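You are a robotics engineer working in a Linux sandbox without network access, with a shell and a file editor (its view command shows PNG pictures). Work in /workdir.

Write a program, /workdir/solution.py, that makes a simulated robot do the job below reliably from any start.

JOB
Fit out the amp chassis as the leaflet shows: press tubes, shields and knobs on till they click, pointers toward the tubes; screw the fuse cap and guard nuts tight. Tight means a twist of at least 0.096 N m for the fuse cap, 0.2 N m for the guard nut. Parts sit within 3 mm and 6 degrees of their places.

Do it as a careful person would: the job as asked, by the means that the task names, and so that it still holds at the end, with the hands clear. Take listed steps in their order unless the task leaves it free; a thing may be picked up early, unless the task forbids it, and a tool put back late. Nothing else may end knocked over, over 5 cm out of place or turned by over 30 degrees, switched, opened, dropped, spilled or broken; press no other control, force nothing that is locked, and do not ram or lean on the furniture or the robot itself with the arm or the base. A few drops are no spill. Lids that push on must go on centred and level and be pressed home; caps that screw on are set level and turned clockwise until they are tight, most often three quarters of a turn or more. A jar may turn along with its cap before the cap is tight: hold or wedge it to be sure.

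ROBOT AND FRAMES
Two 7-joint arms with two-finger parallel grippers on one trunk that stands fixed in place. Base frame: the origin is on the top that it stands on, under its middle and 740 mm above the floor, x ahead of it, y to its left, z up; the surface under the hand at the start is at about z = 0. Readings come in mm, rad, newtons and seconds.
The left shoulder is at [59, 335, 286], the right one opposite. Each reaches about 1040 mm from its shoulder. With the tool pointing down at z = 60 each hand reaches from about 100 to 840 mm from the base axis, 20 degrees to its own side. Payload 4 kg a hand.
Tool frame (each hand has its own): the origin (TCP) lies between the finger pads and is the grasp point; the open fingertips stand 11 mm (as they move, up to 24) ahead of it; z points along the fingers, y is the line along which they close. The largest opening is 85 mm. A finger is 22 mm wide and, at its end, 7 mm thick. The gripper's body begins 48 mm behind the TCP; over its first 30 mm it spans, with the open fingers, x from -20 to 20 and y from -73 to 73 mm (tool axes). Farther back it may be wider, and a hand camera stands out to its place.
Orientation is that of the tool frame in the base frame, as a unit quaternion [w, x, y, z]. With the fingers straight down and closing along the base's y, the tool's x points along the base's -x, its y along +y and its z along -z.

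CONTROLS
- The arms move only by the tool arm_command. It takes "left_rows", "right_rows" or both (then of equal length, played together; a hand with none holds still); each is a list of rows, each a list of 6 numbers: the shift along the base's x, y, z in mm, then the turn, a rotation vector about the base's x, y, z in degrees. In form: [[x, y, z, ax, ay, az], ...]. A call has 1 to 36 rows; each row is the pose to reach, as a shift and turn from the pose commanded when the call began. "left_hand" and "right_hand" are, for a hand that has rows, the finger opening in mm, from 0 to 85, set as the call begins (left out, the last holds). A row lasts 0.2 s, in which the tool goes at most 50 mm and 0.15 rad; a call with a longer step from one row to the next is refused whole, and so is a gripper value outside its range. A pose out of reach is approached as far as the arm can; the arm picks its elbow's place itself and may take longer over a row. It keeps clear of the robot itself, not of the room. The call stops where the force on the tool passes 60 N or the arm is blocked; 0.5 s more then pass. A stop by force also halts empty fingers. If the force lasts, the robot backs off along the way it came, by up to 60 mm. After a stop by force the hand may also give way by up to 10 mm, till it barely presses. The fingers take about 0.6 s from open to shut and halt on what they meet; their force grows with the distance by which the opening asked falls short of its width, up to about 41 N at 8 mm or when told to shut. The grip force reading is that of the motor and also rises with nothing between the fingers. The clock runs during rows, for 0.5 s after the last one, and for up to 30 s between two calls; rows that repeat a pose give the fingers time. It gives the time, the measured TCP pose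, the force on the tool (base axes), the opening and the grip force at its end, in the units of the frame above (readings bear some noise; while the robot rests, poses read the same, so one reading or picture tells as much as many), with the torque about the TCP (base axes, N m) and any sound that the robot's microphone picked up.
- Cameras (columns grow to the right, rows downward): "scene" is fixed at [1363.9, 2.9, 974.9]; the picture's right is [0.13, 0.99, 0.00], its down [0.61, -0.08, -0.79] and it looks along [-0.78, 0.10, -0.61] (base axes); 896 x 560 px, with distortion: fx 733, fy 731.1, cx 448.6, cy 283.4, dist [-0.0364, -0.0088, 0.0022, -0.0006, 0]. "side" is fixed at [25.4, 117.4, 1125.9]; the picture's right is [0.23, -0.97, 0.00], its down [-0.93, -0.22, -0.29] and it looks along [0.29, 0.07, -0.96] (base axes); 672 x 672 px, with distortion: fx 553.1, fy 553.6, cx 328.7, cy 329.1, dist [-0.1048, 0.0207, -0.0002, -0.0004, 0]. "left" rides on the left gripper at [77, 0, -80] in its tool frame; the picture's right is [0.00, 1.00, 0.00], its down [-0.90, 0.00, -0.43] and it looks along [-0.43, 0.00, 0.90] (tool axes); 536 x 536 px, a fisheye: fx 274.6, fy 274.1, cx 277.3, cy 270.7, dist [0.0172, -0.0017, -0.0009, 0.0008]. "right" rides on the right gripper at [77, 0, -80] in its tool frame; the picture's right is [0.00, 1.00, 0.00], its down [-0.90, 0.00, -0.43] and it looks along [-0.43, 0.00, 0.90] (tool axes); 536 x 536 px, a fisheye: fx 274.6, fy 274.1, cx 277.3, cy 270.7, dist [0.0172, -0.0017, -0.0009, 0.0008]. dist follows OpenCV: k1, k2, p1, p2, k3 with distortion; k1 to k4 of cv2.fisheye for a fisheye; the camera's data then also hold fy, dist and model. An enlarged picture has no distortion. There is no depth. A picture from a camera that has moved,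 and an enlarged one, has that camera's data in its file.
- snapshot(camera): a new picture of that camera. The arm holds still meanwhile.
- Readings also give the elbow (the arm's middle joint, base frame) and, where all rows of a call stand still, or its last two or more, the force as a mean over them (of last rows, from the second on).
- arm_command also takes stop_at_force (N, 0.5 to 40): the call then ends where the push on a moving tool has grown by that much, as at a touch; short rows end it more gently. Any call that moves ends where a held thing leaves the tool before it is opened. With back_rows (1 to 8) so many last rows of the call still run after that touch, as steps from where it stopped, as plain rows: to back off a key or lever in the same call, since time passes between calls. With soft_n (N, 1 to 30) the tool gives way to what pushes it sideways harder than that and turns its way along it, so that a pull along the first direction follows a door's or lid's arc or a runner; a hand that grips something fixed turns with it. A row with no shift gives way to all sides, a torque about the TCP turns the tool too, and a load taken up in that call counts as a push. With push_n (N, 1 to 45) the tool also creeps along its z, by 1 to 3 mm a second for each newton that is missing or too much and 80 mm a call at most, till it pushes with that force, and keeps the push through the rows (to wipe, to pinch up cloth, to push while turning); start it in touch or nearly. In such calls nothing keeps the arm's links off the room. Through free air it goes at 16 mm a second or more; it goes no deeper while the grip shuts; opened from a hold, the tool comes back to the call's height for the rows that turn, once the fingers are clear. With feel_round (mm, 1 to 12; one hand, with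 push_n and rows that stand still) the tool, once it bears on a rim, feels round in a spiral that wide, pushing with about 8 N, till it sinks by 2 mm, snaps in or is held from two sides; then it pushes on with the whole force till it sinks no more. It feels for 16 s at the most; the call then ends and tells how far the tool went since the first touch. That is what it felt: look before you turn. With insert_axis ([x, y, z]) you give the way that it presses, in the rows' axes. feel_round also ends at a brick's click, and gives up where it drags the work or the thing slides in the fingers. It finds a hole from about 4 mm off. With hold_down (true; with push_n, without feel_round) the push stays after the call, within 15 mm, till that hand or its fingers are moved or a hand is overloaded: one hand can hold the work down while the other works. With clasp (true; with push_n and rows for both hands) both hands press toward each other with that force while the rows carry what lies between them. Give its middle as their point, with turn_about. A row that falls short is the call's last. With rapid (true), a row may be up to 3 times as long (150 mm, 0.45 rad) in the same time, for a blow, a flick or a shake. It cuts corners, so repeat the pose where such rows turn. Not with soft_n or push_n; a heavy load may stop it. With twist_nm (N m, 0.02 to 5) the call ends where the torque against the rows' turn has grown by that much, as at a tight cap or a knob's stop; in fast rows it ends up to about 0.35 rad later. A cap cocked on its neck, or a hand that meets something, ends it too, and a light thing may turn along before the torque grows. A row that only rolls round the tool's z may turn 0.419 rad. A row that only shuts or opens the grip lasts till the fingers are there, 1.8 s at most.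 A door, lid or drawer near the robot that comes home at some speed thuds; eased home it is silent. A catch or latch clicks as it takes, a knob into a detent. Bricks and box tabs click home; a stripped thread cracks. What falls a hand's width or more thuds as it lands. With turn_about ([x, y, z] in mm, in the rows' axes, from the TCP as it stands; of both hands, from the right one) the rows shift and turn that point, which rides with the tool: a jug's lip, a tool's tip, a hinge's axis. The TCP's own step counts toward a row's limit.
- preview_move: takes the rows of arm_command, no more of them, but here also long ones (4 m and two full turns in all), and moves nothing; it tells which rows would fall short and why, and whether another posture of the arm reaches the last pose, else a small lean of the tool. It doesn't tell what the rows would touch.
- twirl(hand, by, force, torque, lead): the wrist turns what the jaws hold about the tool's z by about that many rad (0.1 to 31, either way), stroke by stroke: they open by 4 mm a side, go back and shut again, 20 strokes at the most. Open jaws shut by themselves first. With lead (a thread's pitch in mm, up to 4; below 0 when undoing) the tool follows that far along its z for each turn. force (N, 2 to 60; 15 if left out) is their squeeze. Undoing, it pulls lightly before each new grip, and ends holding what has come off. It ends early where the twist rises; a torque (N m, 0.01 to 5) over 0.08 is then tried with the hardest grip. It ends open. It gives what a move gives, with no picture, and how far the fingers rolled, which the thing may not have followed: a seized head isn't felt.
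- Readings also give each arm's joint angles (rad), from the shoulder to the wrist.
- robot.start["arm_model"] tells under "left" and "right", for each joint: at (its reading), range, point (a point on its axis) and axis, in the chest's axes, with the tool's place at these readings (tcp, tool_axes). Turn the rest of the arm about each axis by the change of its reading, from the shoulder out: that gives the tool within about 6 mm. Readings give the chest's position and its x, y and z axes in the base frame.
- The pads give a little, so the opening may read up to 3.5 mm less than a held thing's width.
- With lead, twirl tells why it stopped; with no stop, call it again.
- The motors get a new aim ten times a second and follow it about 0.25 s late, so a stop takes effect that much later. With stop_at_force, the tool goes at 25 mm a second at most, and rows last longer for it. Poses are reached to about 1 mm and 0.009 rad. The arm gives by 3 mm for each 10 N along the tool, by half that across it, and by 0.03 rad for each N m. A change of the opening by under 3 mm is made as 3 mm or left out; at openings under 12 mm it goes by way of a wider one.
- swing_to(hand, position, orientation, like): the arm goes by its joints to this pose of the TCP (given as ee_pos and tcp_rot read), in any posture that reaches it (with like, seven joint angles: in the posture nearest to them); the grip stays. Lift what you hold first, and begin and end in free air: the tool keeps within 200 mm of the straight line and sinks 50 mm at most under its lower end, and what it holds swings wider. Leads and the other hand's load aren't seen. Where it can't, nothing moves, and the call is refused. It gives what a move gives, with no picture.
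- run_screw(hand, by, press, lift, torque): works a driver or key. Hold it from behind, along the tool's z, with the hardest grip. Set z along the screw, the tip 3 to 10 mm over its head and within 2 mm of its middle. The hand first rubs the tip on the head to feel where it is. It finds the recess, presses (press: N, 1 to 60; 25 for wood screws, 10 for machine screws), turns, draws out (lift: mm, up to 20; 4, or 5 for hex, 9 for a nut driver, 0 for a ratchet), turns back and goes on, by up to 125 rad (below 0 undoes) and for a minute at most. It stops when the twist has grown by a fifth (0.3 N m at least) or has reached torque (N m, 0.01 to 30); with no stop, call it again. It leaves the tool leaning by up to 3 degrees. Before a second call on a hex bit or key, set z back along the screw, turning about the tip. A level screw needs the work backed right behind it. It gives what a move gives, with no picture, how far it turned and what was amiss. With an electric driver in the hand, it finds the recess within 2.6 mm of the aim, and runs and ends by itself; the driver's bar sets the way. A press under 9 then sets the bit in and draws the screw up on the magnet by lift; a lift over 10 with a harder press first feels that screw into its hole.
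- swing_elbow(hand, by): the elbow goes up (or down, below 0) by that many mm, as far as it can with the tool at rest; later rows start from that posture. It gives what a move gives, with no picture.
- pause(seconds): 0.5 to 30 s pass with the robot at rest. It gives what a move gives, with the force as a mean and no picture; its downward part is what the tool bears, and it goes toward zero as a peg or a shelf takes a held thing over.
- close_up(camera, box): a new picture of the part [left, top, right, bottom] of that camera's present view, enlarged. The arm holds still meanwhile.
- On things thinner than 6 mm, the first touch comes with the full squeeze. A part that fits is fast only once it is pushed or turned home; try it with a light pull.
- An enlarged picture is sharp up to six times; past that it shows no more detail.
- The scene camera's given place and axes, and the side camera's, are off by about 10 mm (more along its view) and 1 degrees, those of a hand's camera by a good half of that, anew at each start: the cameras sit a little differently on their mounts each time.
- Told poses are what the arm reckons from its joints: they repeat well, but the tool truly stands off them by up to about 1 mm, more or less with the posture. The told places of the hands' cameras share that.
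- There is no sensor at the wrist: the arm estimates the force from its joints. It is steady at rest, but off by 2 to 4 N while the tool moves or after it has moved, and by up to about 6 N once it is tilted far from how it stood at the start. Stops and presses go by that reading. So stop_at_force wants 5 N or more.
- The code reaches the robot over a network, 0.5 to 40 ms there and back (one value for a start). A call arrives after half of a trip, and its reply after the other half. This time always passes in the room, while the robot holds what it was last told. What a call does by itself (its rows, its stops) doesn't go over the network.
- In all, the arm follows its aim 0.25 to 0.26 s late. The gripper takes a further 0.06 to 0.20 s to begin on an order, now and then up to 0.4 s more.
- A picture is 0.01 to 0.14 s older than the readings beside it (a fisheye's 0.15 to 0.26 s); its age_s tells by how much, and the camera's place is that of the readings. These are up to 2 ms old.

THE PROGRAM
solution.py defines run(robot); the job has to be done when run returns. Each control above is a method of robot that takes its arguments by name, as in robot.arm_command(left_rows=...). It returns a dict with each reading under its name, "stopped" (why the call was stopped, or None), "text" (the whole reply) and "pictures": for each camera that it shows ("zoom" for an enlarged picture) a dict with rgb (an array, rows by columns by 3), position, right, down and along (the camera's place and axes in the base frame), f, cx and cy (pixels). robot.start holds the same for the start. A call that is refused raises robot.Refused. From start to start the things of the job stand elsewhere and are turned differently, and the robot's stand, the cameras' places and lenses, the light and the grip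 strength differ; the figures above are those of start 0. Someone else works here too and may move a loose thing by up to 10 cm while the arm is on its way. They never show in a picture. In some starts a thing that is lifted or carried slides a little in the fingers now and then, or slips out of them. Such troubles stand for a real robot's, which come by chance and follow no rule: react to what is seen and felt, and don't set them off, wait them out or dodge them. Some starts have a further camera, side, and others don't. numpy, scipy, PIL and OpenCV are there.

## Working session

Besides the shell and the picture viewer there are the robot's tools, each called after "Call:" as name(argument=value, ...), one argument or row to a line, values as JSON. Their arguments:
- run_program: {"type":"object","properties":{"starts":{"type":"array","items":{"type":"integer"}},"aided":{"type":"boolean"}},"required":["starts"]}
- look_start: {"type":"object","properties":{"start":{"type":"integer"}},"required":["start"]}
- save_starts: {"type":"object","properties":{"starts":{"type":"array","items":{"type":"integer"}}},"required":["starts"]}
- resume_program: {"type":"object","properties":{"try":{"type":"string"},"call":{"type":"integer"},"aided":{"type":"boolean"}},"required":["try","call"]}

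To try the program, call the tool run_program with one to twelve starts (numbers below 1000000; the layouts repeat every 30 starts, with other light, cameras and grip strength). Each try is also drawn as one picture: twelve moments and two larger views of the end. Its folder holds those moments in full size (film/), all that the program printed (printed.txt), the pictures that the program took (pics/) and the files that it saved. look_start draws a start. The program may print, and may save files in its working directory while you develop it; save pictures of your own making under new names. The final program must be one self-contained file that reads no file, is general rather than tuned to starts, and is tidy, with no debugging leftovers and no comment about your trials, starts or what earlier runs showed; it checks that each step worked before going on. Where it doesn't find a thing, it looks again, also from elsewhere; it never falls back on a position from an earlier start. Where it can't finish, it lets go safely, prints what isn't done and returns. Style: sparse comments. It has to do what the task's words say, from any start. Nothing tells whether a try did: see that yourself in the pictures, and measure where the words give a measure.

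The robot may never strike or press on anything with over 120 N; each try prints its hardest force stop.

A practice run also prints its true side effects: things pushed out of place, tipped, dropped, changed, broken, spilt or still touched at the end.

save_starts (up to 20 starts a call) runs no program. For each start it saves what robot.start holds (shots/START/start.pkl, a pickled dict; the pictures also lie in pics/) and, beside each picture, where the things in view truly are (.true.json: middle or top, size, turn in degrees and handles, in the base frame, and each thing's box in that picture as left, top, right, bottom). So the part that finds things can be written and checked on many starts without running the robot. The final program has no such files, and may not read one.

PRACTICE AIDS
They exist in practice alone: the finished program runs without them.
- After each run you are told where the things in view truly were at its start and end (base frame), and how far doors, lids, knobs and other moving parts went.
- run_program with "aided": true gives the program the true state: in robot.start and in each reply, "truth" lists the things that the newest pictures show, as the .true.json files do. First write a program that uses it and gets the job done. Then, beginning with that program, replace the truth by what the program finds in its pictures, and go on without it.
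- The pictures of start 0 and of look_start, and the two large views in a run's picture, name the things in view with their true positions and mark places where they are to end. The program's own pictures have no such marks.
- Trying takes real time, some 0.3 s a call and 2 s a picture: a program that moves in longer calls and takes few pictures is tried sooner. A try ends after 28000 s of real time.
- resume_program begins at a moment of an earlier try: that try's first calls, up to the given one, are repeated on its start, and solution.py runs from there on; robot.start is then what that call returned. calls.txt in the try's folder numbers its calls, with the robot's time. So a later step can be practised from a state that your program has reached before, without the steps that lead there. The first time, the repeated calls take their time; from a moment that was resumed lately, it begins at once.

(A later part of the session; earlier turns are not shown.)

```bash
cd /workdir/dev; (ls ../runs | grep -E '^(015|016|017|018|019|020)' | xargs -n 8 -P 2 python3 lab.py > /tmp/lab.out 2>&1 &) ; cat p1_core.py p2_cam.py p3_world.py
```

```text
import base64
import collections
import contextlib
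import functools
import io
import itertools
import lzma
import re

import cv2
import numpy as np
from scipy.spatial.transform import Rotation
from scipy.special import expit

cv2.setNumThreads(1)
UP = np.array([0.0, 0.0, 1.0])
DOWN = np.diag([-1.0, 1.0, -1.0])
HANDS = ("left", "right")


class Trouble(Exception):
    """A step did not work."""


# ---------------------------------------------------------------- frames

def vec(*a):
    return np.array(a, float)


def unit(v):
    return v / (np.linalg.norm(v, axis=-1, keepdims=True) + 1e-12)


def norm(v):
    return np.linalg.norm(v, axis=-1)


def turn(axis, degrees=None):
    v = np.asarray(axis, float) if degrees is None else unit(np.asarray(axis, float)) * np.radians(degrees)
    return Rotation.from_rotvec(v).as_matrix()


def rotvec(R):
    return Rotation.from_matrix(R).as_rotvec()


def frame(p=(0, 0, 0), R=None):
    T = np.eye(4)
    T[:3, 3] = p
    if R is not None:
        T[:3, :3] = R
    return T


def flat_frame(x, y, yaw, z=0.0):
    return frame((x, y, z), turn(UP, yaw))


def inv(T):
    return frame(-T[:3, :3].T @ T[:3, 3], T[:3, :3].T)


def apply(T, P):
    return np.asarray(P, float) @ T[:3, :3].T + T[:3, 3]


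def shifted(T, d):
    return frame(T[:3, 3] + d, T[:3, :3])


def tool_frame(p, z, y):
    z = unit(z)
    y = unit(y - z * (y @ z))
    return frame(p, np.column_stack([np.cross(y, z), y, z]))


def axis_frame(p, z):
    return tool_frame(p, z, np.cross(z, UP) if abs(z[2]) < 0.95 * norm(z) else vec(0, 1, 0))


def angle(a, b):
    return np.degrees(np.arccos(np.clip(np.sum(unit(a) * unit(b), -1), -1, 1)))


def yaw_of(T):
    return np.degrees(np.arctan2(T[1, 0], T[0, 0]))


def wrap(degrees):
    return (degrees + 180.0) % 360.0 - 180.0


def blend(A, B, s):
    return frame(A[:3, 3] + s * (B[:3, 3] - A[:3, 3]), turn(s * rotvec(B[:3, :3] @ A[:3, :3].T)) @ A[:3, :3])


def spin(axis, a):
    """Rotation matrices about the y (1) or z (2) axis for an array of angles."""
    R = np.zeros(np.shape(a) + (3, 3))
    i, j = (0, 1) if axis == 2 else (2, 0)
    R[..., axis, axis] = 1
    R[..., i, i] = R[..., j, j] = np.cos(a)
    R[..., j, i] = np.sin(a)
    R[..., i, j] = -np.sin(a)
    return R


# ---------------------------------------------------------------- kinematics

class Kinematics:
    """A shoulder-elbow-wrist arm, from the model that the robot tells."""

    def __init__(self, model, chest):
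        P = np.array(model["point"] + [model["tcp"]], float) + chest
        A = unit(np.array(model["axis"], float))
        tool = np.array(model["tool_axes"], float).T
        for i in range(7):
            R = turn(-A[i] * model["at"][i])
            P[i + 1:] = (P[i + 1:] - P[i]) @ R.T + P[i]
            A[i + 1:] = A[i + 1:] @ R.T
            tool = R @ tool
        self.kind = np.abs(A).argmax(1)
        self.sign = np.sign(A[np.arange(7), self.kind])
        self.base, self.links, self.tool = P[0], np.diff(P, axis=0), np.round(tool)
        self.shoulder = vec(P[0, 0], P[0, 1], P[1, 2])
        self.upper, self.fore, self.hand = P[3, 2] - P[1, 2], P[5, 2] - P[3, 2], P[7, 2] - P[5, 2]
        self.low, self.high = np.array(model["range"]).T
        self.high[3] += 0.06

    def forward(self, q):
        """Points on the joints and the TCP, joint axes and the tool's axes; q may be a batch."""
        q = np.asarray(q, float)
        R = np.broadcast_to(np.eye(3), q.shape[:-1] + (3, 3))
        P, A = [np.broadcast_to(self.base, q.shape[:-1] + (3,))], []
        for i in range(7):
            A.append(R[..., self.kind[i]] * self.sign[i])
            R = R @ spin(self.kind[i], self.sign[i] * q[..., i])
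            P.append(P[-1] + R @ self.links[i])
        return np.stack(P, -2), np.stack(A, -2), R @ self.tool

    def slack(self, q):
        return np.minimum(q - self.low, self.high - q).min(-1)

    def track(self, q, T, rounds=4):
        """The postures nearest to q that put the tool at T."""
        q = np.array(q, float)
        for _ in range(rounds):
            P, A, R = self.forward(q)
            J = np.concatenate([np.cross(A, P[..., 7:, :] - P[..., :7, :]) / 300, A], -1)
            e = np.concatenate([(T[:3, 3] - P[..., 7, :]) / 300,
                                np.cross(R.swapaxes(-1, -2), T[:3, :3].T).sum(-2) / 2], -1)
            q += (J @ np.linalg.solve(J.swapaxes(-1, -2) @ J + 1e-4 * np.eye(6), e[..., None]))[..., 0]
        return q, norm(e) < 0.01

    def spans(self, T):
        """Whether the wrist of a tool pose is neither too near the shoulder nor too far from it."""
        d = norm(T[..., :3, 3] - self.hand * T[..., :3, 2] - self.shoulder)
        return (d > 255) & (d < self.upper + self.fore - 8)

    def postures(self, T, swivels=(0, -20, 20, -40, 40, -60, 60, -80, 80)):
        """Postures within the joint limits for a tool pose, and how far their elbows swing out."""
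        if not self.spans(T):
            return np.zeros((0, 7)), np.zeros(0)
        reach = T[:3, 3] - self.hand * T[:3, 2] - self.shoulder
        d = norm(reach)
        along = (self.upper ** 2 - self.fore ** 2 + d * d) / (2 * d)
        n = reach / d
        a = unit(UP - n * n[2])
        s = np.radians(np.array(swivels, float))[:, None]
        elbow = along * n + np.sqrt(self.upper ** 2 - along ** 2) * (a * np.cos(s) + np.cross(n, a) * np.sin(s))
        u, f = unit(elbow), unit(reach - elbow)
        out = []
        for b1, b2 in itertools.product((1, -1), (1, -1)):
            q1, q2 = np.arctan2(b1 * u[:, 1], b1 * u[:, 0]), b1 * np.arccos(u[:, 2])
            R = spin(2, q1) @ spin(1, q2)
            g = np.einsum("nji,nj->ni", R, f)
            q3, q4 = np.arctan2(g[:, 1], g[:, 0]), np.arccos(np.clip(g[:, 2], -1, 1))
            M = (R @ spin(2, q3) @ spin(1, q4)).swapaxes(1, 2) @ T[:3, :3] @ self.tool.T
            q5, q6 = np.arctan2(b2 * M[:, 1, 2], b2 * M[:, 0, 2]), b2 * np.arccos(np.clip(M[:, 2, 2], -1, 1))
            q7 = np.arctan2(b2 * M[:, 2, 1], -b2 * M[:, 2, 0])
            out.append(np.column_stack([q1, q2, q3, q4, q5, q6, q7]) * self.sign)
        q, swing = np.concatenate(out), np.tile(np.abs(s[:, 0]), 4)
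        ok = self.slack(q) > 0.1
        return q[ok], swing[ok]


# ---------------------------------------------------------------- cameras

MOUNT = frame((77, 0, -80), np.column_stack([(0, 1, 0), unit(vec(-0.9026, 0, -0.4305)), unit(vec(-0.4305, 0, 0.9026))]))
AIM = -0.14


# ---------------------------------------------------------------- things

def box(x0, x1, y0, y1, z0, z1):
    return (x0 + x1) / 2, (y0 + y1) / 2, (z0 + z1) / 2, (x1 - x0) / 2, (y1 - y0) / 2, (z1 - z0) / 2, 0


def post(z0, z1, r, x=0, y=0):
    return x, y, (z0 + z1) / 2, 0, 0, (z1 - z0) / 2, r


def ring(r, n, z=0.0, x=0.0, y=0.0):
    a = np.arange(n) * 2 * np.pi / n
    return np.column_stack([x + r * np.cos(a), y + r * np.sin(a), np.full(n, z)])


def lathe(*profile, at=(0, 0)):
    return np.vstack([ring(r, 24, z, *at) for z, r in profile])


def plate(x0, x1, y0, y1, z):
    corners = np.array([(x0, y0, z), (x1, y0, z), (x1, y1, z), (x0, y1, z)], float)
    return np.linspace(corners, np.roll(corners, 1, 0), 12, endpoint=False).reshape(-1, 3)


DECK = 54
OCTALS, COLLARS = [(58, 114), (58, 62), (58, 10)], [(-16, 45), (-16, 105), (-16, 165)]
STUDS, SHAFTS, HOLDER = [(58, 184), (58, -60)], [(-78, -80), (-78, -15), (-78, 50)], (-72, -160)

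# A part's frame has its origin in its foot and z toward its top; a knob points along x.
# The leaflet's frame has z out of its face and x up the sheet.
SOLIDS = {
    "power tube": [post(0, 13, 10), post(13, 37, 16.5), post(37, 86, 15), post(86, 94, 10)],
    "rectifier": [post(0, 13, 10), post(13, 52, 16.5), post(52, 80, 19), post(80, 103, 13)],
    "preamp tube": [post(0, 6, 6.5), post(6, 51, 10.5), post(51, 59, 6)],
    "shield": [post(0, 62.5, 16)],
    "guard nut": [post(0, 4, 7.5), post(4, 13, 12.5)],
    "fuse cap": [post(0, 23, 12.2)],
    "fuse": [post(0, 32, 3)],
    "knob": [post(0, 11.5, 11.5), box(-13, 6, -5.6, 5.6, 9, 21), box(6, 19, -3.5, 3.5, 9, 21)],
    "guard": [box(-23, 23, -85, 85, 100, 115), box(-23, 23, 82, 85, 0, 115), box(-23, 23, -85, -82, 0, 115),
              box(-23, 23, 85, 138, 0, 2), box(-23, 23, -138, -85, 0, 2)],
    "chassis": [box(-105, 105, -210, 210, 0, DECK), box(18, 71, -198, -116, DECK, 129), box(-2, 91, -185, -129, DECK, 116),
                box(-30, -9, -97, -39, DECK, 105), box(-44, 5, -88, -48, DECK, 96),
                post(DECK, 68, 10, *HOLDER), post(68, 75, 6.5, *HOLDER),
                post(DECK, 64, 7, -72, -193), *[post(DECK, 68, 17, *s) for s in OCTALS],
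                *[post(DECK, 72, 13, *s) for s in COLLARS], *[post(DECK, 74, 3, *s) for s in STUDS],
                *[post(DECK, 70, 3, *s) for s in SHAFTS]],
    "tube tray": [box(-108, 108, -98, 98, 0, 8), box(-30, 88, -95, 95, 8, 24)],
    "parts tray": [box(-143, 143, -93, 93, 0, 8), post(8, 21, 9, 30, 65)],
    "cable tray": [box(-183, 183, -59, 59, 0, 8), box(-130, 130, -50, 50, 8, 13),
                   box(-172, -130, -55, 55, 8, 21), box(130, 172, -55, 55, 8, 21)],
    "bin": [box(-154, 154, -68, 68, 0, 100)],
    "leaflet": [box(-5, 305, -212, 212, -165, 0)],
    "table": [box(-2000, 2000, -2000, 2000, -100, 0)],
    "room": [box(-900, -330, -1500, 1500, 0, 1500), box(900, 1500, -1500, 1500, 0, 1500),
             box(-900, 1500, 950, 1500, 0, 1500), box(-900, 1500, -1500, -950, 0, 1500)],
    "unseen": [box(60, 900, -900, 900, 0, 135), box(470, 900, -900, 900, 0, 200), box(510, 900, -900, 900, 0, 285)],
    "trunk": [post(0, 100, 46, 5), box(-130, 45, -40, 40, 80, 140), box(-170, 0, -30, 30, 140, 700)],
}

POINTER = np.array([(x, s * y, 21) for x, y in ((-13, 5.3), (0, 5.6), (19, 1.2)) for s in (-1, 1)])

# What the network outlines of each thing: its layer, and points whose hull is the outline.
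PIECES = {
    "power tube": [("power", lathe((13, 16.3), (37, 16.3), (80, 14.7), (90, 10), (94, 3))), ("foot", lathe((1, 10), (13, 10)))],
    "rectifier": [("rectifier", lathe((13, 16.3), (66.5, 18.8), (76.5, 17), (93.5, 12), (99.5, 8), (103, 2))),
                  ("foot", lathe((1, 10), (13, 10)))],
    "preamp tube": [("preamp", lathe((6, 8), (8.5, 10.5), (46.5, 10.5), (51.5, 8), (55, 3))), ("foot", lathe((0, 6.5), (14, 6.5)))],
    "shield": [("shield", lathe((0, 15.7), (59, 15.7), (62.5, 14))), ("foot", lathe((0, 15.7), (13, 15.7))),
               ("top", lathe((62.5, 14)))],
    "guard nut": [("nut", lathe((4, 12.5), (13, 12.5))), ("foot", lathe((0, 7.5), (4, 7.5))), ("top", lathe((13, 12.5)))],
    "fuse cap": [("cap", lathe((0, 12), (23, 12.2))), ("foot", lathe((0, 12), (5, 12))), ("top", lathe((23, 11.5)))],
    "fuse": [("fuse", lathe((0, 3.2), (32, 3.2)))],
    "knob": [("knob", np.vstack([POINTER, POINTER - 12 * UP])), ("foot", lathe((0, 11.5), (9.5, 10))), ("top", POINTER)],
    "guard": [("guard", plate(-23, 23, -85, 85, 115)), ("flange", plate(-23, 23, 85, 138, 1.5)),
              ("flange", plate(-23, 23, -138, -85, 1.5))],
    "chassis": [("deck", plate(-105, 105, -210, 210, DECK)),
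                *[("socket", lathe((56.2, 19.6), (68, 14), at=s)) for s in OCTALS],
                *[("socket", lathe((55, 17.6), (72, 13), at=s)) for s in COLLARS],
                *[("socket", lathe((55, 9), (70, 5), at=s)) for s in SHAFTS],
                *[("socket", lathe((55, 4.5), (74, 4.5), at=s)) for s in STUDS],
                ("socket", lathe((55, 10), (66, 10), (75, 6.4), at=HOLDER))],
    "tube tray": [("felt", plate(-105, 105, -95, 95, 8)), ("block", plate(-30.3, 88.3, -95, 95, 23))],
    "parts tray": [("felt", plate(-140, 140, -90, 90, 8))],
    "cable tray": [("felt", plate(-180, 180, -56, 56, 8))],
    "bin": [("bin", plate(-151, 151, -64, 64, 83))],
    "leaflet": [("leaflet", plate(0, 301.5, -210.6, 210.6, 0))],
}
PARTS = {"power tube": 2, "rectifier": 1, "guard": 1, "guard nut": 2, "preamp tube": 3, "shield": 3, "fuse": 1, "fuse cap": 1, "knob": 3}
LAYERS = list(dict.fromkeys(layer for pieces in PIECES.values() for layer, _ in pieces)) + ["core"]
LEAFLET = frame((0, 0, 4.7), turn((0, 1, 0), -60.1))


class Thing:
    """Boxes and upright cylinders in a frame."""

    def __init__(self, kind, pose, solids=None):
        self.kind, self.pose = kind, pose
        self.solids = S = np.array(solids or SOLIDS[kind], float)
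        half = S[:, 3:6] + S[:, 6:] * (1, 1, 0)
        self.lows, self.highs = S[:, :3] - half, S[:, :3] + half
        self.low, self.high = self.lows.min(0), self.highs.max(0)

    @property
    def middle(self):
        return apply(self.pose, (0, 0, self.high[2] / 2))

    @property
    def axis(self):
        return self.pose[:3, 2]

    def bound(self, P):
        """The points in the thing's frame, and a lower bound on their distance."""
        L = (P - self.pose[:3, 3]) @ self.pose[:3, :3]
        out = np.maximum(self.low - L, L - self.high)
        return L, np.maximum(np.maximum(out[..., 0], out[..., 1]), out[..., 2])

    def distance(self, P, reach=90):
        """Signed distance of points, exact up to reach."""
        L, d = self.bound(P)
        near = d < reach
        if near.any():
            L, most = L[near], np.max(reach)
            S = self.solids[np.maximum(self.lows - L.max(0), L.min(0) - self.highs).max(1) < most, :, None]
            x, y, z = (np.abs(L[:, i] - S[:, i]) - S[:, 3 + i] for i in range(3))
            side = np.sqrt(np.maximum(x, 0) ** 2 + np.maximum(y, 0) ** 2) + np.minimum(np.maximum(x, y), 0) - S[:, 6]
            outside = np.sqrt(np.maximum(side, 0) ** 2 + np.maximum(z, 0) ** 2)
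            d[near] = (outside + np.minimum(np.maximum(side, z), 0)).min(0, initial=most)
        return d

    def skin(self):
        """Points on the surface, in the thing's frame."""
        out = []
        for x, y, z, a, b, c, r in self.solids:
            steps = [np.linspace(-h, h, int(h / 9) + 2) for h in (a, b, c)]
            flat = ring(r, 8) if r else list(itertools.product(*steps[:2]))
            out += [(x + p[0], y + p[1], z + h) for p in flat for h in steps[2]]
        return np.array(out)


def clearance(P, radii, things, reach=25):
    """The least gap between sets of balls and the things, exact up to reach."""
    gap = np.full(P.shape[:-2], float(reach))
    centre = P.mean(-2)
    size = (norm(P - centre[..., None, :]) + radii).max(-1)
    for thing in things:
        near = thing.bound(centre)[1] < size + reach
        if near.any():
            gap[near] = np.minimum(gap[near], (thing.distance(P[near], reach + radii) - radii).min(-1))
    return gap


def tip(width):
    """How far the fingertips stand ahead of the TCP."""
    return np.sqrt(57.5 ** 2 - (width / 2 - 5.7) ** 2) - 33


@functools.lru_cache(64)
def hand_balls(width):
    """The gripper as rows of x, y, z and radius in the tool frame."""
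    w, t = width / 2, tip(width)
    finger = [(x, w + y, t - z, 0) for x in (-11, -4, 4, 11) for y in (0, 7.5) for z in (0, 6, 13, 21, 30)]
    for a, b, x, r in (((w + 7, t - 12), (w + 7, t - 32), 6, 5.5), ((w + 14, t - 39), (w + 24, t - 47), 8, 8),
                       ((w + 24, t - 47), (53 + 0.24 * w, -62 - 0.56 * w), 8, 9), ((w + 4, t - 48), (13, -62), 12, 7.5)):
        finger += [(s * x, *p, r) for p in np.linspace(a, b, 3) for s in (-1, 1)]
    finger += [(0, 23, -68, 20), (0, 36, -88, 20), (-42, 5, -98.4, 14), (-42, 5, -108, 14), (58, 28, -155, 22)]
    body = [(0, 0, -68, 20), (80, 0, -94, 22), (80, 0, -104, 22), (50, 0, -112, 15), (58, 0, -155, 22),
            *[(*p, 12) for p in ring(28, 8, -111)], *[(0, 0, z, 42) for z in (-140, -170, -200)]]
    return np.vstack([finger, np.array(finger) * (1, -1, 1, 1), body])
```

```bash
cd /workdir/dev; cat p5_sight.py; cat rp.py; cat mos.py
```

```text
# ---------------------------------------------------------------- sight

# A small U-Net that marks, for each layer, the pixels inside that layer's outlines.
# Each step has a kind (fold down, residual, up, plain, output), a kernel size and a number of channels.
NETWORK = [("d", 3, 24), ("r", 3, 24), ("d", 1, 40), ("r", 3, 40), ("d", 1, 64), ("r", 3, 64), ("d", 1, 80),
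           ("r", 3, 80), ("r", 3, 80), ("r", 3, 80), ("u", 1, 64), ("r", 3, 64), ("r", 3, 64), ("u", 1, 40),
           ("r", 3, 40), ("r", 3, 40), ("p", 1, 72), ("o", 1, len(LAYERS))]


def quarter_turn(n):
    """How n channels trade places when the picture turns by a quarter."""
    k = np.arange(n)
    return np.where((k < 8) | (n < 20), k, k // 4 * 4 + (k + 1) % 4)


@functools.cache
def weights():
    """Kernels and biases; weights that a quarter turn maps onto each other are stored once."""
    data, out, before = io.BytesIO(lzma.decompress(base64.b85decode("".join(WEIGHTS.split())))), [], 3
    for kind, size, n in NETWORK:
        order = quarter_turn(before)
        if kind == "d":
            order = np.rot90(np.arange(4 * before).reshape(2, 2, before))[..., order].ravel()
        index = first = np.arange(size * size * len(order) * n).reshape(size, size, -1, n)
        for _ in range(3):
            index = np.rot90(index)[:, :, order][..., quarter_turn(n)]
            first = np.minimum(first, index)
        slot = np.unique(first.ravel(), return_inverse=True)[1].reshape(size * size, -1, n)
        scale, *bias = np.frombuffer(data.read(4 * n + 4), "<f4")
        out.append((np.frombuffer(data.read(slot.max() + 1), np.int8)[slot] * scale, np.array(bias)))
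        before = n
    return out


def segment(rgb):
    x, skips = np.sqrt(rgb.astype(np.float32) / 255) * 4 - 2, []
    for (kind, size, n), (kernel, bias) in zip(NETWORK, weights()):
        if kind == "d":
            skips.append(x)
            x = np.dstack([x[i::2, j::2] for i in (0, 1) for j in (0, 1)])
        side = len(x)
        wide = side + size - 1
        flat = np.pad(x, ((size // 2, size // 2 + 1), (size // 2, size // 2), (0, 0))).reshape(-1, x.shape[2])
        y = bias + sum(flat[k // size * wide + k % size:][:side * wide] @ w for k, w in enumerate(kernel))
        y = y.reshape(side, wide, n)[:, :side]
        if kind == "u":
            x = cv2.resize(y, None, fx=2, fy=2) + skips.pop()
        else:
            x = y if kind == "o" else np.maximum(y + x if kind == "r" else y, 0)
    return dict(zip(LAYERS, np.ascontiguousarray(x.transpose(2, 0, 1))))


class View:
    """The network's layers for one enlarged picture, with the poses of the tool and its camera."""

    def __init__(self, rgb, f, centre, tool, mount, depth, width, grain=0.85):
        side = 16 * round(len(rgb) * np.clip(depth / f / grain, 0.2, 1.6) / 16)
        self.finer = functools.cache(lambda: type(self)(rgb, f, centre, tool, mount, depth, width, 0.47)) if depth / f < 0.7 else None
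        self.layers = segment(cv2.resize(rgb, (side, side), interpolation=cv2.INTER_AREA if side < len(rgb) else cv2.INTER_LINEAR))
        self.size = side // 4
        self.f, self.c = f * self.size / len(rgb), centre * self.size / len(rgb) - 0.5
        self.tool, self.pose = tool, tool @ mount
        balls = hand_balls(round(min(width, 85)))
        balls = balls[(balls[:, 2] > -100) & (np.abs(balls[:, 0]) < 30)]
        P = apply(tool, balls[:, :3])
        uv, r = self.project(P), (balls[:, 3] + 6) * self.f / self.depth(P)
        rise = r[:, None] ** 2 - (np.arange(self.size) - uv[:, :1]) ** 2
        self.hand_top = np.where(rise > 0, uv[:, 1:] - np.sqrt(np.abs(rise)), self.size).min(0)

    def suited(self, kind):
        return self.finer() if kind in SMALL and self.finer else self

    @property
    def eye(self):
        return self.pose[:3, 3]

    def depth(self, P):
        return (P - self.eye) @ self.pose[:3, 2]

    def project(self, P):
        X = (P - self.eye) @ self.pose[:3, :3]
        return X[..., :2] / np.maximum(X[..., 2:], 0.1) * self.f + self.c

    def rays(self, uv):
        return np.insert((uv - self.c) / self.f, 2, 1, -1) @ self.pose[:3, :3].T

    def shows(self, uv, past_hand=False):
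        inside = (np.abs(uv - self.size / 2 + 0.5) < self.size / 2 - 2).all(-1)
        return inside & (past_hand | (uv[..., 1] < self.hand_top[np.clip(uv[..., 0], 0, self.size - 1).astype(int)]))

    def chance(self, layer, uv):
        flat = uv.reshape(-1, 2).astype(np.float32)
        grid = np.resize(flat, (len(flat) // 256 + 1, 256, 2))
        logit = cv2.remap(self.layers[layer], grid, None, cv2.INTER_LINEAR, borderMode=cv2.BORDER_REPLICATE)
        return expit(logit.ravel()[:len(flat)].reshape(uv.shape[:-1]))

    def edges(self, thing, reach, past_hand=False):
        """Rows along each outline: a point, its outward way, how far out the edge lies, its weight and the most it could weigh."""
        rows = [np.zeros((0, 9))]
        for layer, points in PIECES[thing.kind]:
            P = apply(thing.pose, points)
            P = P[self.depth(P) > 30]
            uv = self.project(P)
            if len(P) < 3 or not self.shows(uv, True).any():
                continue
            a = cv2.convexHull(uv.astype(np.float32), returnPoints=False)[:, 0]
            b = np.roll(a, -1)
            length = norm(uv[b] - uv[a])
            end = np.cumsum(length)
            s = np.arange(0.5, end[-1], max(1.5, end[-1] / 90))
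            k = np.searchsorted(end, s)
            X = P[b[k]] + (P[a[k]] - P[b[k]]) * ((end[k] - s) / length[k])[:, None]
            at, normal, mm = self.project(X), unit(uv[b] - uv[a])[k, ::-1] * (1, -1), self.depth(X) / self.f
            steps = np.linspace(-1, 1, 17) * np.maximum(reach / mm, 2)[:, None]
            chance = self.chance(layer, at[:, None] + normal[:, None] * steps[..., None])
            drop = np.maximum(-np.diff(chance), 0)
            peak = drop ** 3 + 1e-15
            offset = np.sum(peak * (steps[:, 1:] + steps[:, :-1]) / 2, 1) / peak.sum(1)
            clear = np.minimum(2.2 * drop.max(1) / (steps[:, 1] - steps[:, 0]), drop.sum(1))
            outward = np.column_stack([normal, -np.sum(normal * (at - self.c), 1) / self.f]) @ self.pose[:3, :3].T
            trust = np.full(len(X), LAYER_TRUST.get(layer, 1))
            rows.append(np.column_stack([X, outward, offset * mm, trust * clear ** 2, trust])[self.shows(at, past_hand)])
        return rows


SWELL = 3
LAYER_TRUST = {"foot": 0.5, "top": 0.7, "deck": 0.15}
SMALL = ("guard nut", "fuse cap", "fuse", "knob")
FREE, FLAT = vec(30, 30, 30, 1, 1, 1), vec(30, 30, 0.01, 1e-5, 1e-5, 1)


def nudged(T, step, about):
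    R = turn(step[3:])
    return frame(about + step[:3] + R @ (T[:3, 3] - about), R @ T[:3, :3])


def fit(thing, views, spread=FREE, axes=np.eye(3), reaches=(9, 7, 5, 4, 3, 3), past_hand=False, arm=None):
    """Move the thing onto its outlines, by about the spread at most (mm and rad, in the axes); with an arm, also find its camera's mount."""
    prior = 1 / np.r_[spread, vec(10, 10, 10, 0.02, 0.02, 0.02) if arm else np.full(6, 1e-7)] ** 2
    total = np.zeros(12)
    for reach in reaches:
        middle, blocks = thing.middle, []
        for view in views:
            for rows in view.edges(thing, reach, past_hand):
                X, m, R, weight = rows[:, :3], rows[:, 3:6], view.tool[:3, :3], rows[:, 7:8]
                J = np.hstack([m @ axes, np.cross(X - middle, m) @ axes, -m @ R, -np.cross(X - view.eye, m) @ R, rows[:, 6:7]])
                # An outline may come out a little too wide or too narrow all round.
                blocks.append(np.hstack([J - (weight * J).sum(0) / (weight.sum() + SWELL), weight]))
        J, offset, weight = np.split(np.vstack(blocks), (12, 13), 1)
        step = np.zeros((12, 1))
        for scale in (reach, reach / 3, reach / 6):
            W = J * weight / (1 + ((offset - J @ step) / scale) ** 2)
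            step = np.linalg.solve(W.T @ J + np.diag(prior), W.T @ offset - (prior * total)[:, None])
        step = step[:, 0]
        total += step
        thing.pose = nudged(thing.pose, np.r_[axes @ step[:3], axes @ step[3:6]], middle)
        if arm:
            arm.mount = nudged(arm.mount, step[6:], arm.mount[:3, 3])
            for view in views:
                view.pose = view.tool @ arm.mount
    thing.sureness = np.mean(sorted(match(thing, view, past_hand) for view in views)[-max(2, len(views) // 2):])
    return thing


def match(thing, view, past_hand=False):
    """The share of the thing's outline that the view bears out."""
    offset, weight, most = np.vstack(view.edges(thing, 3, past_hand))[:, 6:].T
    return np.sum(weight * np.exp(-(offset / 2) ** 2)) / (most.sum() + 2)


def evidence(views, layer, P):
    """How far the views agree that the points lie within the layer, from -1 to 1."""
    total, seen = 0, 0.3
    for view in views:
        uv = view.project(P)
        shown = view.shows(uv)
        total, seen = total + shown * (2 * view.chance(layer, uv) - 1), seen + shown
    return total / seen


def find_flat(kind, views, floor=0):
    """Where a thing that stands flat fits best, seen from above."""
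    grid = np.dstack([*np.meshgrid(np.arange(0, 760, 6), np.arange(-900, 900, 6)), np.zeros((300, 127))])
    rest, layers = LEAFLET if kind == "leaflet" else frame((0, 0, floor)), collections.defaultdict(list)
    for layer, points in PIECES[kind]:
        layers[layer].append(apply(rest, points[points[:, 0] < 90] if kind == "leaflet" else points))
    maps = {layer: evidence(views, layer, grid + UP * pieces[0][:, 2].mean()).astype(np.float32) for layer, pieces in layers.items()}
    best = 0, None
    for yaw in range(-90, 270 if kind in ("chassis", "tube tray") else 90, 5):
        score = 0
        for layer, pieces in layers.items():
            stamp = np.zeros((101, 101), np.float32)
            for P in pieces:
                cv2.fillConvexPoly(stamp, cv2.convexHull(np.int32((P @ turn(UP, -yaw))[:, :2] / 6 + 50.5)), 1)
            stamp = (2 * stamp - cv2.dilate(stamp, np.ones((5, 5)))) / np.sqrt(stamp.sum())
            score = score + cv2.filter2D(maps[layer] + 0.5 * (maps[layer] != 0), -1, stamp, borderType=cv2.BORDER_CONSTANT)
        if score.max() > best[0]:
            best = score.max(), flat_frame(*grid.reshape(-1, 3)[score.argmax(), :2], yaw) @ rest
    return Thing(kind, best[1]) if best[0] > 0.5 else None


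def contrast(kind, p, R, views, depth):
    """For a batch of middles and turns of a part, how much more its layers hold that far inside its outlines than outside."""
    ways, middle, total = ring(1, 24)[:, :2], Thing(kind, np.eye(4)).middle, 0
    for (layer, points), view in itertools.product(PIECES[kind], views):
        uv = view.project((points[::1 + len(points) // 48] - middle) @ R.swapaxes(1, 2) + p[:, None])
        rim = np.take_along_axis(uv, (uv @ ways[::2].T).argmax(1)[..., None], 1).repeat(2, 1)
        rim, step = (rim + np.roll(rim, -1, 1)) / 2, ways * max(depth * view.f / view.depth(p[0]), 0.8)
        drop = view.chance(layer, rim - step) - view.chance(layer, rim + step)
        total = total + LAYER_TRUST.get(layer, 1) * (drop * view.shows(rim)).mean(1)
    return total


def search(kind, centre, views):
    """The part, with its middle near the centre, that the views bear out best."""
    rng, middle = np.random.default_rng(0), Thing(kind, np.eye(4)).middle
    resting = [spin(2, np.radians(np.arange(0, 360, 20))) @ spin(1, np.radians(lean)) for lean, _ in RESTS[kind]]
    R = np.vstack([*resting, Rotation.random(200, rng).as_matrix()])
    R = R[np.argsort(-contrast(kind, np.tile(centre, (len(R), 1)), R, views, 4))]
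    seeds = []
    for r in R:
        seeds += [r] * all(angle(r.T, other.T)[2 * (kind != "knob"):].max() > 35 for other in seeds[:12])
    p, R = np.tile(centre, (len(seeds[:12]), 1)), np.array(seeds[:12])
    for size, kept in ((1, 8), (0.7, 6), (0.5, 4), (0.35, 3), (0.25, 3)):
        noise = rng.normal(size=(len(p), 24, 6)) * size * (np.arange(24) > 0)[:, None]
        p, R = (p[:, None] + noise[..., :3] * (1.5, 1.5, 3)).reshape(-1, 3), turn(0.2 * noise[..., 3:].reshape(-1, 3)) @ R.repeat(24, 0)
        score = contrast(kind, p, R, views, 1.5 + 2 * size).reshape(-1, 24)
        best = (score.argmax(1) + 24 * np.arange(len(score)))[np.argsort(-score.max(1))[:kept]]
        p, R = p[best], R[best]
    parts = [fit(Thing(kind, frame(at - r @ middle, r)), views, reaches=(6, 4, 3, 3, 3)) for at, r in zip(p, R)]
    part = max(parts, key=lambda part: part.sureness + 0.02 * part.axis[2])
    if kind == "fuse" and part.axis[2] < 0:
        part.pose = part.pose @ frame(2 * middle, DOWN)
    return part


# How a part rests: its lean, and the height of its middle over what it rests on.
RESTS = {"power tube": [(0, 49), (93.4, 16.2)], "rectifier": [(0, 53.8), (89.5, 17.2)], "preamp tube": [(0, 39), (90, 10.4)],
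         "shield": [(0, 31.2), (90, 15.9)], "guard nut": [(0, 6.6), (90, 12.3)], "fuse cap": [(0, 11.6), (90, 12.1)],
         "fuse": [(0, 16), (90, 3.1)], "knob": [(0, 10.6)]}
STANDING = ("shield", "guard nut", "fuse cap", "knob", "guard")


def at_rest(part, views, ground):
    """The part put down exactly on the table, the felt or the deck, if it can be there and the views agree."""
    lean, options = angle(part.axis, UP), []
    for (rest, height), floor in itertools.product(RESTS[part.kind], (0, 8, DECK)):
        if abs(lean - rest) < 22 and abs(floor + height - part.middle[2]) < 7:
            step = np.r_[0, 0, floor + height - part.middle[2], unit(np.cross(UP, part.axis)) * np.radians(rest - lean)]
            exact = fit(Thing(part.kind, nudged(part.pose, step, part.middle)), views, FLAT, reaches=(4, 3, 3))
            free = clearance(apply(exact.pose, exact.skin())[None], 0, ground)[0] > -3
            borne = clearance(exact.middle + ring(3, 6, -height)[:, None], 0, ground).max() < 1.5
            stable = free and borne if rest or part.kind in STANDING else floor == 8
            options += [exact] * bool(stable and exact.sureness > (0.93 if abs(lean - rest) > 8 else 0.85) * part.sureness)
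    return max(options, key=lambda option: option.sureness, default=part)


def find_parts(kind, views, ground):
    """The parts of a kind that two or more of the views show."""
    if kind == "guard":
        guard = find_flat(kind, views, 8)
        return [guard] if guard and fit(guard, views, vec(30, 30, 9, 0.02, 0.02, 1), reaches=(18, 12, 8, 5, 4, 3)).sureness > 0.2 else []
    layer, heights, views = PIECES[kind][0][0], np.arange(2, 170, 1.5)[:, None], [view.suited(kind) for view in views]
    P = [np.zeros((0, 3))]
    for view in views:
        heat = expit(view.layers["core"]) * expit(view.layers[layer])
        uv = np.argwhere((heat > 0.08) & (heat == cv2.dilate(heat, np.ones((5, 5)))))[:, ::-1]
        P += [view.eye + ray * (heights - view.eye[2]) / min(ray[2], -0.3) for ray in view.rays(uv[view.shows(uv)])]
    P = np.vstack(P)
    if not len(P):
        return []
    uv = np.array([view.project(P) for view in views])
    shown = np.array([view.shows(at) for view, at in zip(views, uv)])
    votes = np.array([np.sqrt(view.chance("core", at) * view.chance(layer, at)) for view, at in zip(views, uv)]) * shown
    found = []
    while (support := (votes.sum(0) - votes.max(0)) * (votes.sum(0) > 0.3 * shown.sum(0))).max() > 0.3:
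        best = support.argmax()
        near = [views[k] for rank, k in enumerate(np.argsort(-votes[:, best])[:6]) if rank < 2 or votes[k, best] > 0.15]
        part = at_rest(search(kind, P[best], near), near, ground)
        votes *= norm(uv - uv[:, best:best + 1]) > 3.5
        if part.sureness > 0.2:
            found.append(part)
    return sorted(found, key=lambda part: -part.sureness)
# offline replay of dev runs: R=Run('015_start1'); R.view(i)
import os,sys,glob,pickle; os.environ['OPENBLAS_NUM_THREADS']='1'; sys.path.insert(0,'/workdir/dev')
for _p in ('p1_core','p2_cam','p3_world','p5_sight','p4_arm','p6_plan','p7_job'): exec(compile(open(f'/workdir/dev/{_p}.py').read(),_p,'exec'))
np.set_printoptions(precision=1,suppress=True,linewidth=170)
def use(net):
    global weights
    P=pickle.load(open('/workdir/'+net,'rb')); W=[(P[2*i].reshape(k*k,-1,n).astype('f4'),P[2*i+1].astype('f4')) for i,(_,k,n) in enumerate(NETWORK)]
    weights=lambda:W
use(os.environ.get('NET','net2.pkl'))
class Run:
    def __init__(s,name):
        s.dir=sorted(glob.glob(f'/workdir/runs/{name}'))[0]; s.__dict__.update(pickle.load(open(s.dir+'/shots.pkl','rb')))
        s.things={k:Thing(k,T) for k,T in s.fixed.items() if k!='unseen'}
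    def rgb(s,i): return cv2.imread(f'{s.dir}/im/{i}.jpg')[...,::-1]
    def view(s,i):
        z=s.shots[i]; tool=shifted(z['tool'],s.shift[z['hand']]); m=s.mount[z['hand']]
        return View(s.rgb(i),z['f'],z['c']+.5,tool,m,apply(inv(tool@m),z['target'])[2],z['w'])
    def tagged(s,*tags): return [i for i,z in enumerate(s.shots) if z['tag'] in tags]
    def draw(s,i,things=(),col=(0,255,0),im=None,k=1):
        z=s.shots[i]; C=shifted(z['tool'],s.shift[z['hand']])@s.mount[z['hand']]
        if im is None: im=cv2.resize(s.rgb(i)[...,::-1],None,fx=k,fy=k,interpolation=cv2.INTER_CUBIC if k>=1 else cv2.INTER_AREA); cv2.putText(im,f"{i} {z['tag']}",(3,14),0,.5,(0,255,255),1)
        for t in things:
            for _,P in PIECES.get(t.kind,[]):
                X=apply(inv(C)@t.pose,P); X=X[X[:,2]>20]
                if len(X)>2: cv2.polylines(im,[cv2.convexHull(np.int32(((X[:,:2]/X[:,2:]*z['f']+z['c']+.5)*k-.5).clip(-9e3,9e3)*16))],True,col,1,cv2.LINE_AA,4)
        return im
def grid(ims,n=4,path='/workdir/view/a.png'):
    ims=list(ims); ims+=[ims[0]*0]*(-len(ims)%n); cv2.imwrite(path,np.vstack([np.hstack(ims[i:i+n]) for i in range(0,len(ims),n)]))
exec(open('/workdir/dev/lab0.py').read().split("if __name__")[0])
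def hand_mask(v):
    B=hand_balls(round(min(v.s['w'],85))); P=apply(v.tool,B[:,:3]); z=(P-v.pose[:3,3])@v.pose[:3,2]; k=(z>25)&(B[:,0]<40); m=np.ones((536,536),'u1')
    for (x,y),r in zip(v.project(P[k]),(B[k,3]+5)*v.f/z[k]+6):
        if abs(x)<2000 and abs(y)<2000: cv2.circle(m,(int(x),int(y)),int(r),0,-1)
    return np.minimum.accumulate(m,0)
def mosaic(V,T,xr,yr,s=1,maxang=40):
    a=np.arange(xr[0],xr[1],1/s); b=np.arange(yr[0],yr[1],1/s); P=T[:3,3]+a[None,:,None]*T[:3,0]+b[:,None,None]*T[:3,1]
    acc=np.zeros(P.shape,'f4'); W=np.zeros(P.shape[:2],'f4')+1e-12
    for v in V:
        uv=v.project(P); r=P-v.pose[:3,3]; w=v.inside(uv,2)*(r@v.pose[:3,2]>30)*pixels(hand_mask(v),uv)*np.exp(-(angle(r,-T[:3,2])/14)**2*.5)*(v.f/norm(r))**3
        acc+=pixels(v.rgb,uv)*w[...,None]; W+=w
    return (255*(acc/W[...,None]/255)**.7).astype('u1')[...,::-1].copy()
if __name__=='__main__':
    n=int(sys.argv[1]); d=RUNS[n]; V=views(d); CH=pickle.load(open(d+'/cal.pkl','rb'))['CH']; print(CH[:2,3],yaw_of(CH))
    T=frame((0,0,8),np.array([[0,1,0],[1,0,0],[0,0,1.]])); yr=(0,740); xr=(CH[1,3]-700,CH[1,3]+700)
    cv2.imwrite('/workdir/view/a.png',gridded(mosaic(V,T,xr,yr,1.3),xr,yr,1.3,20,5))
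```

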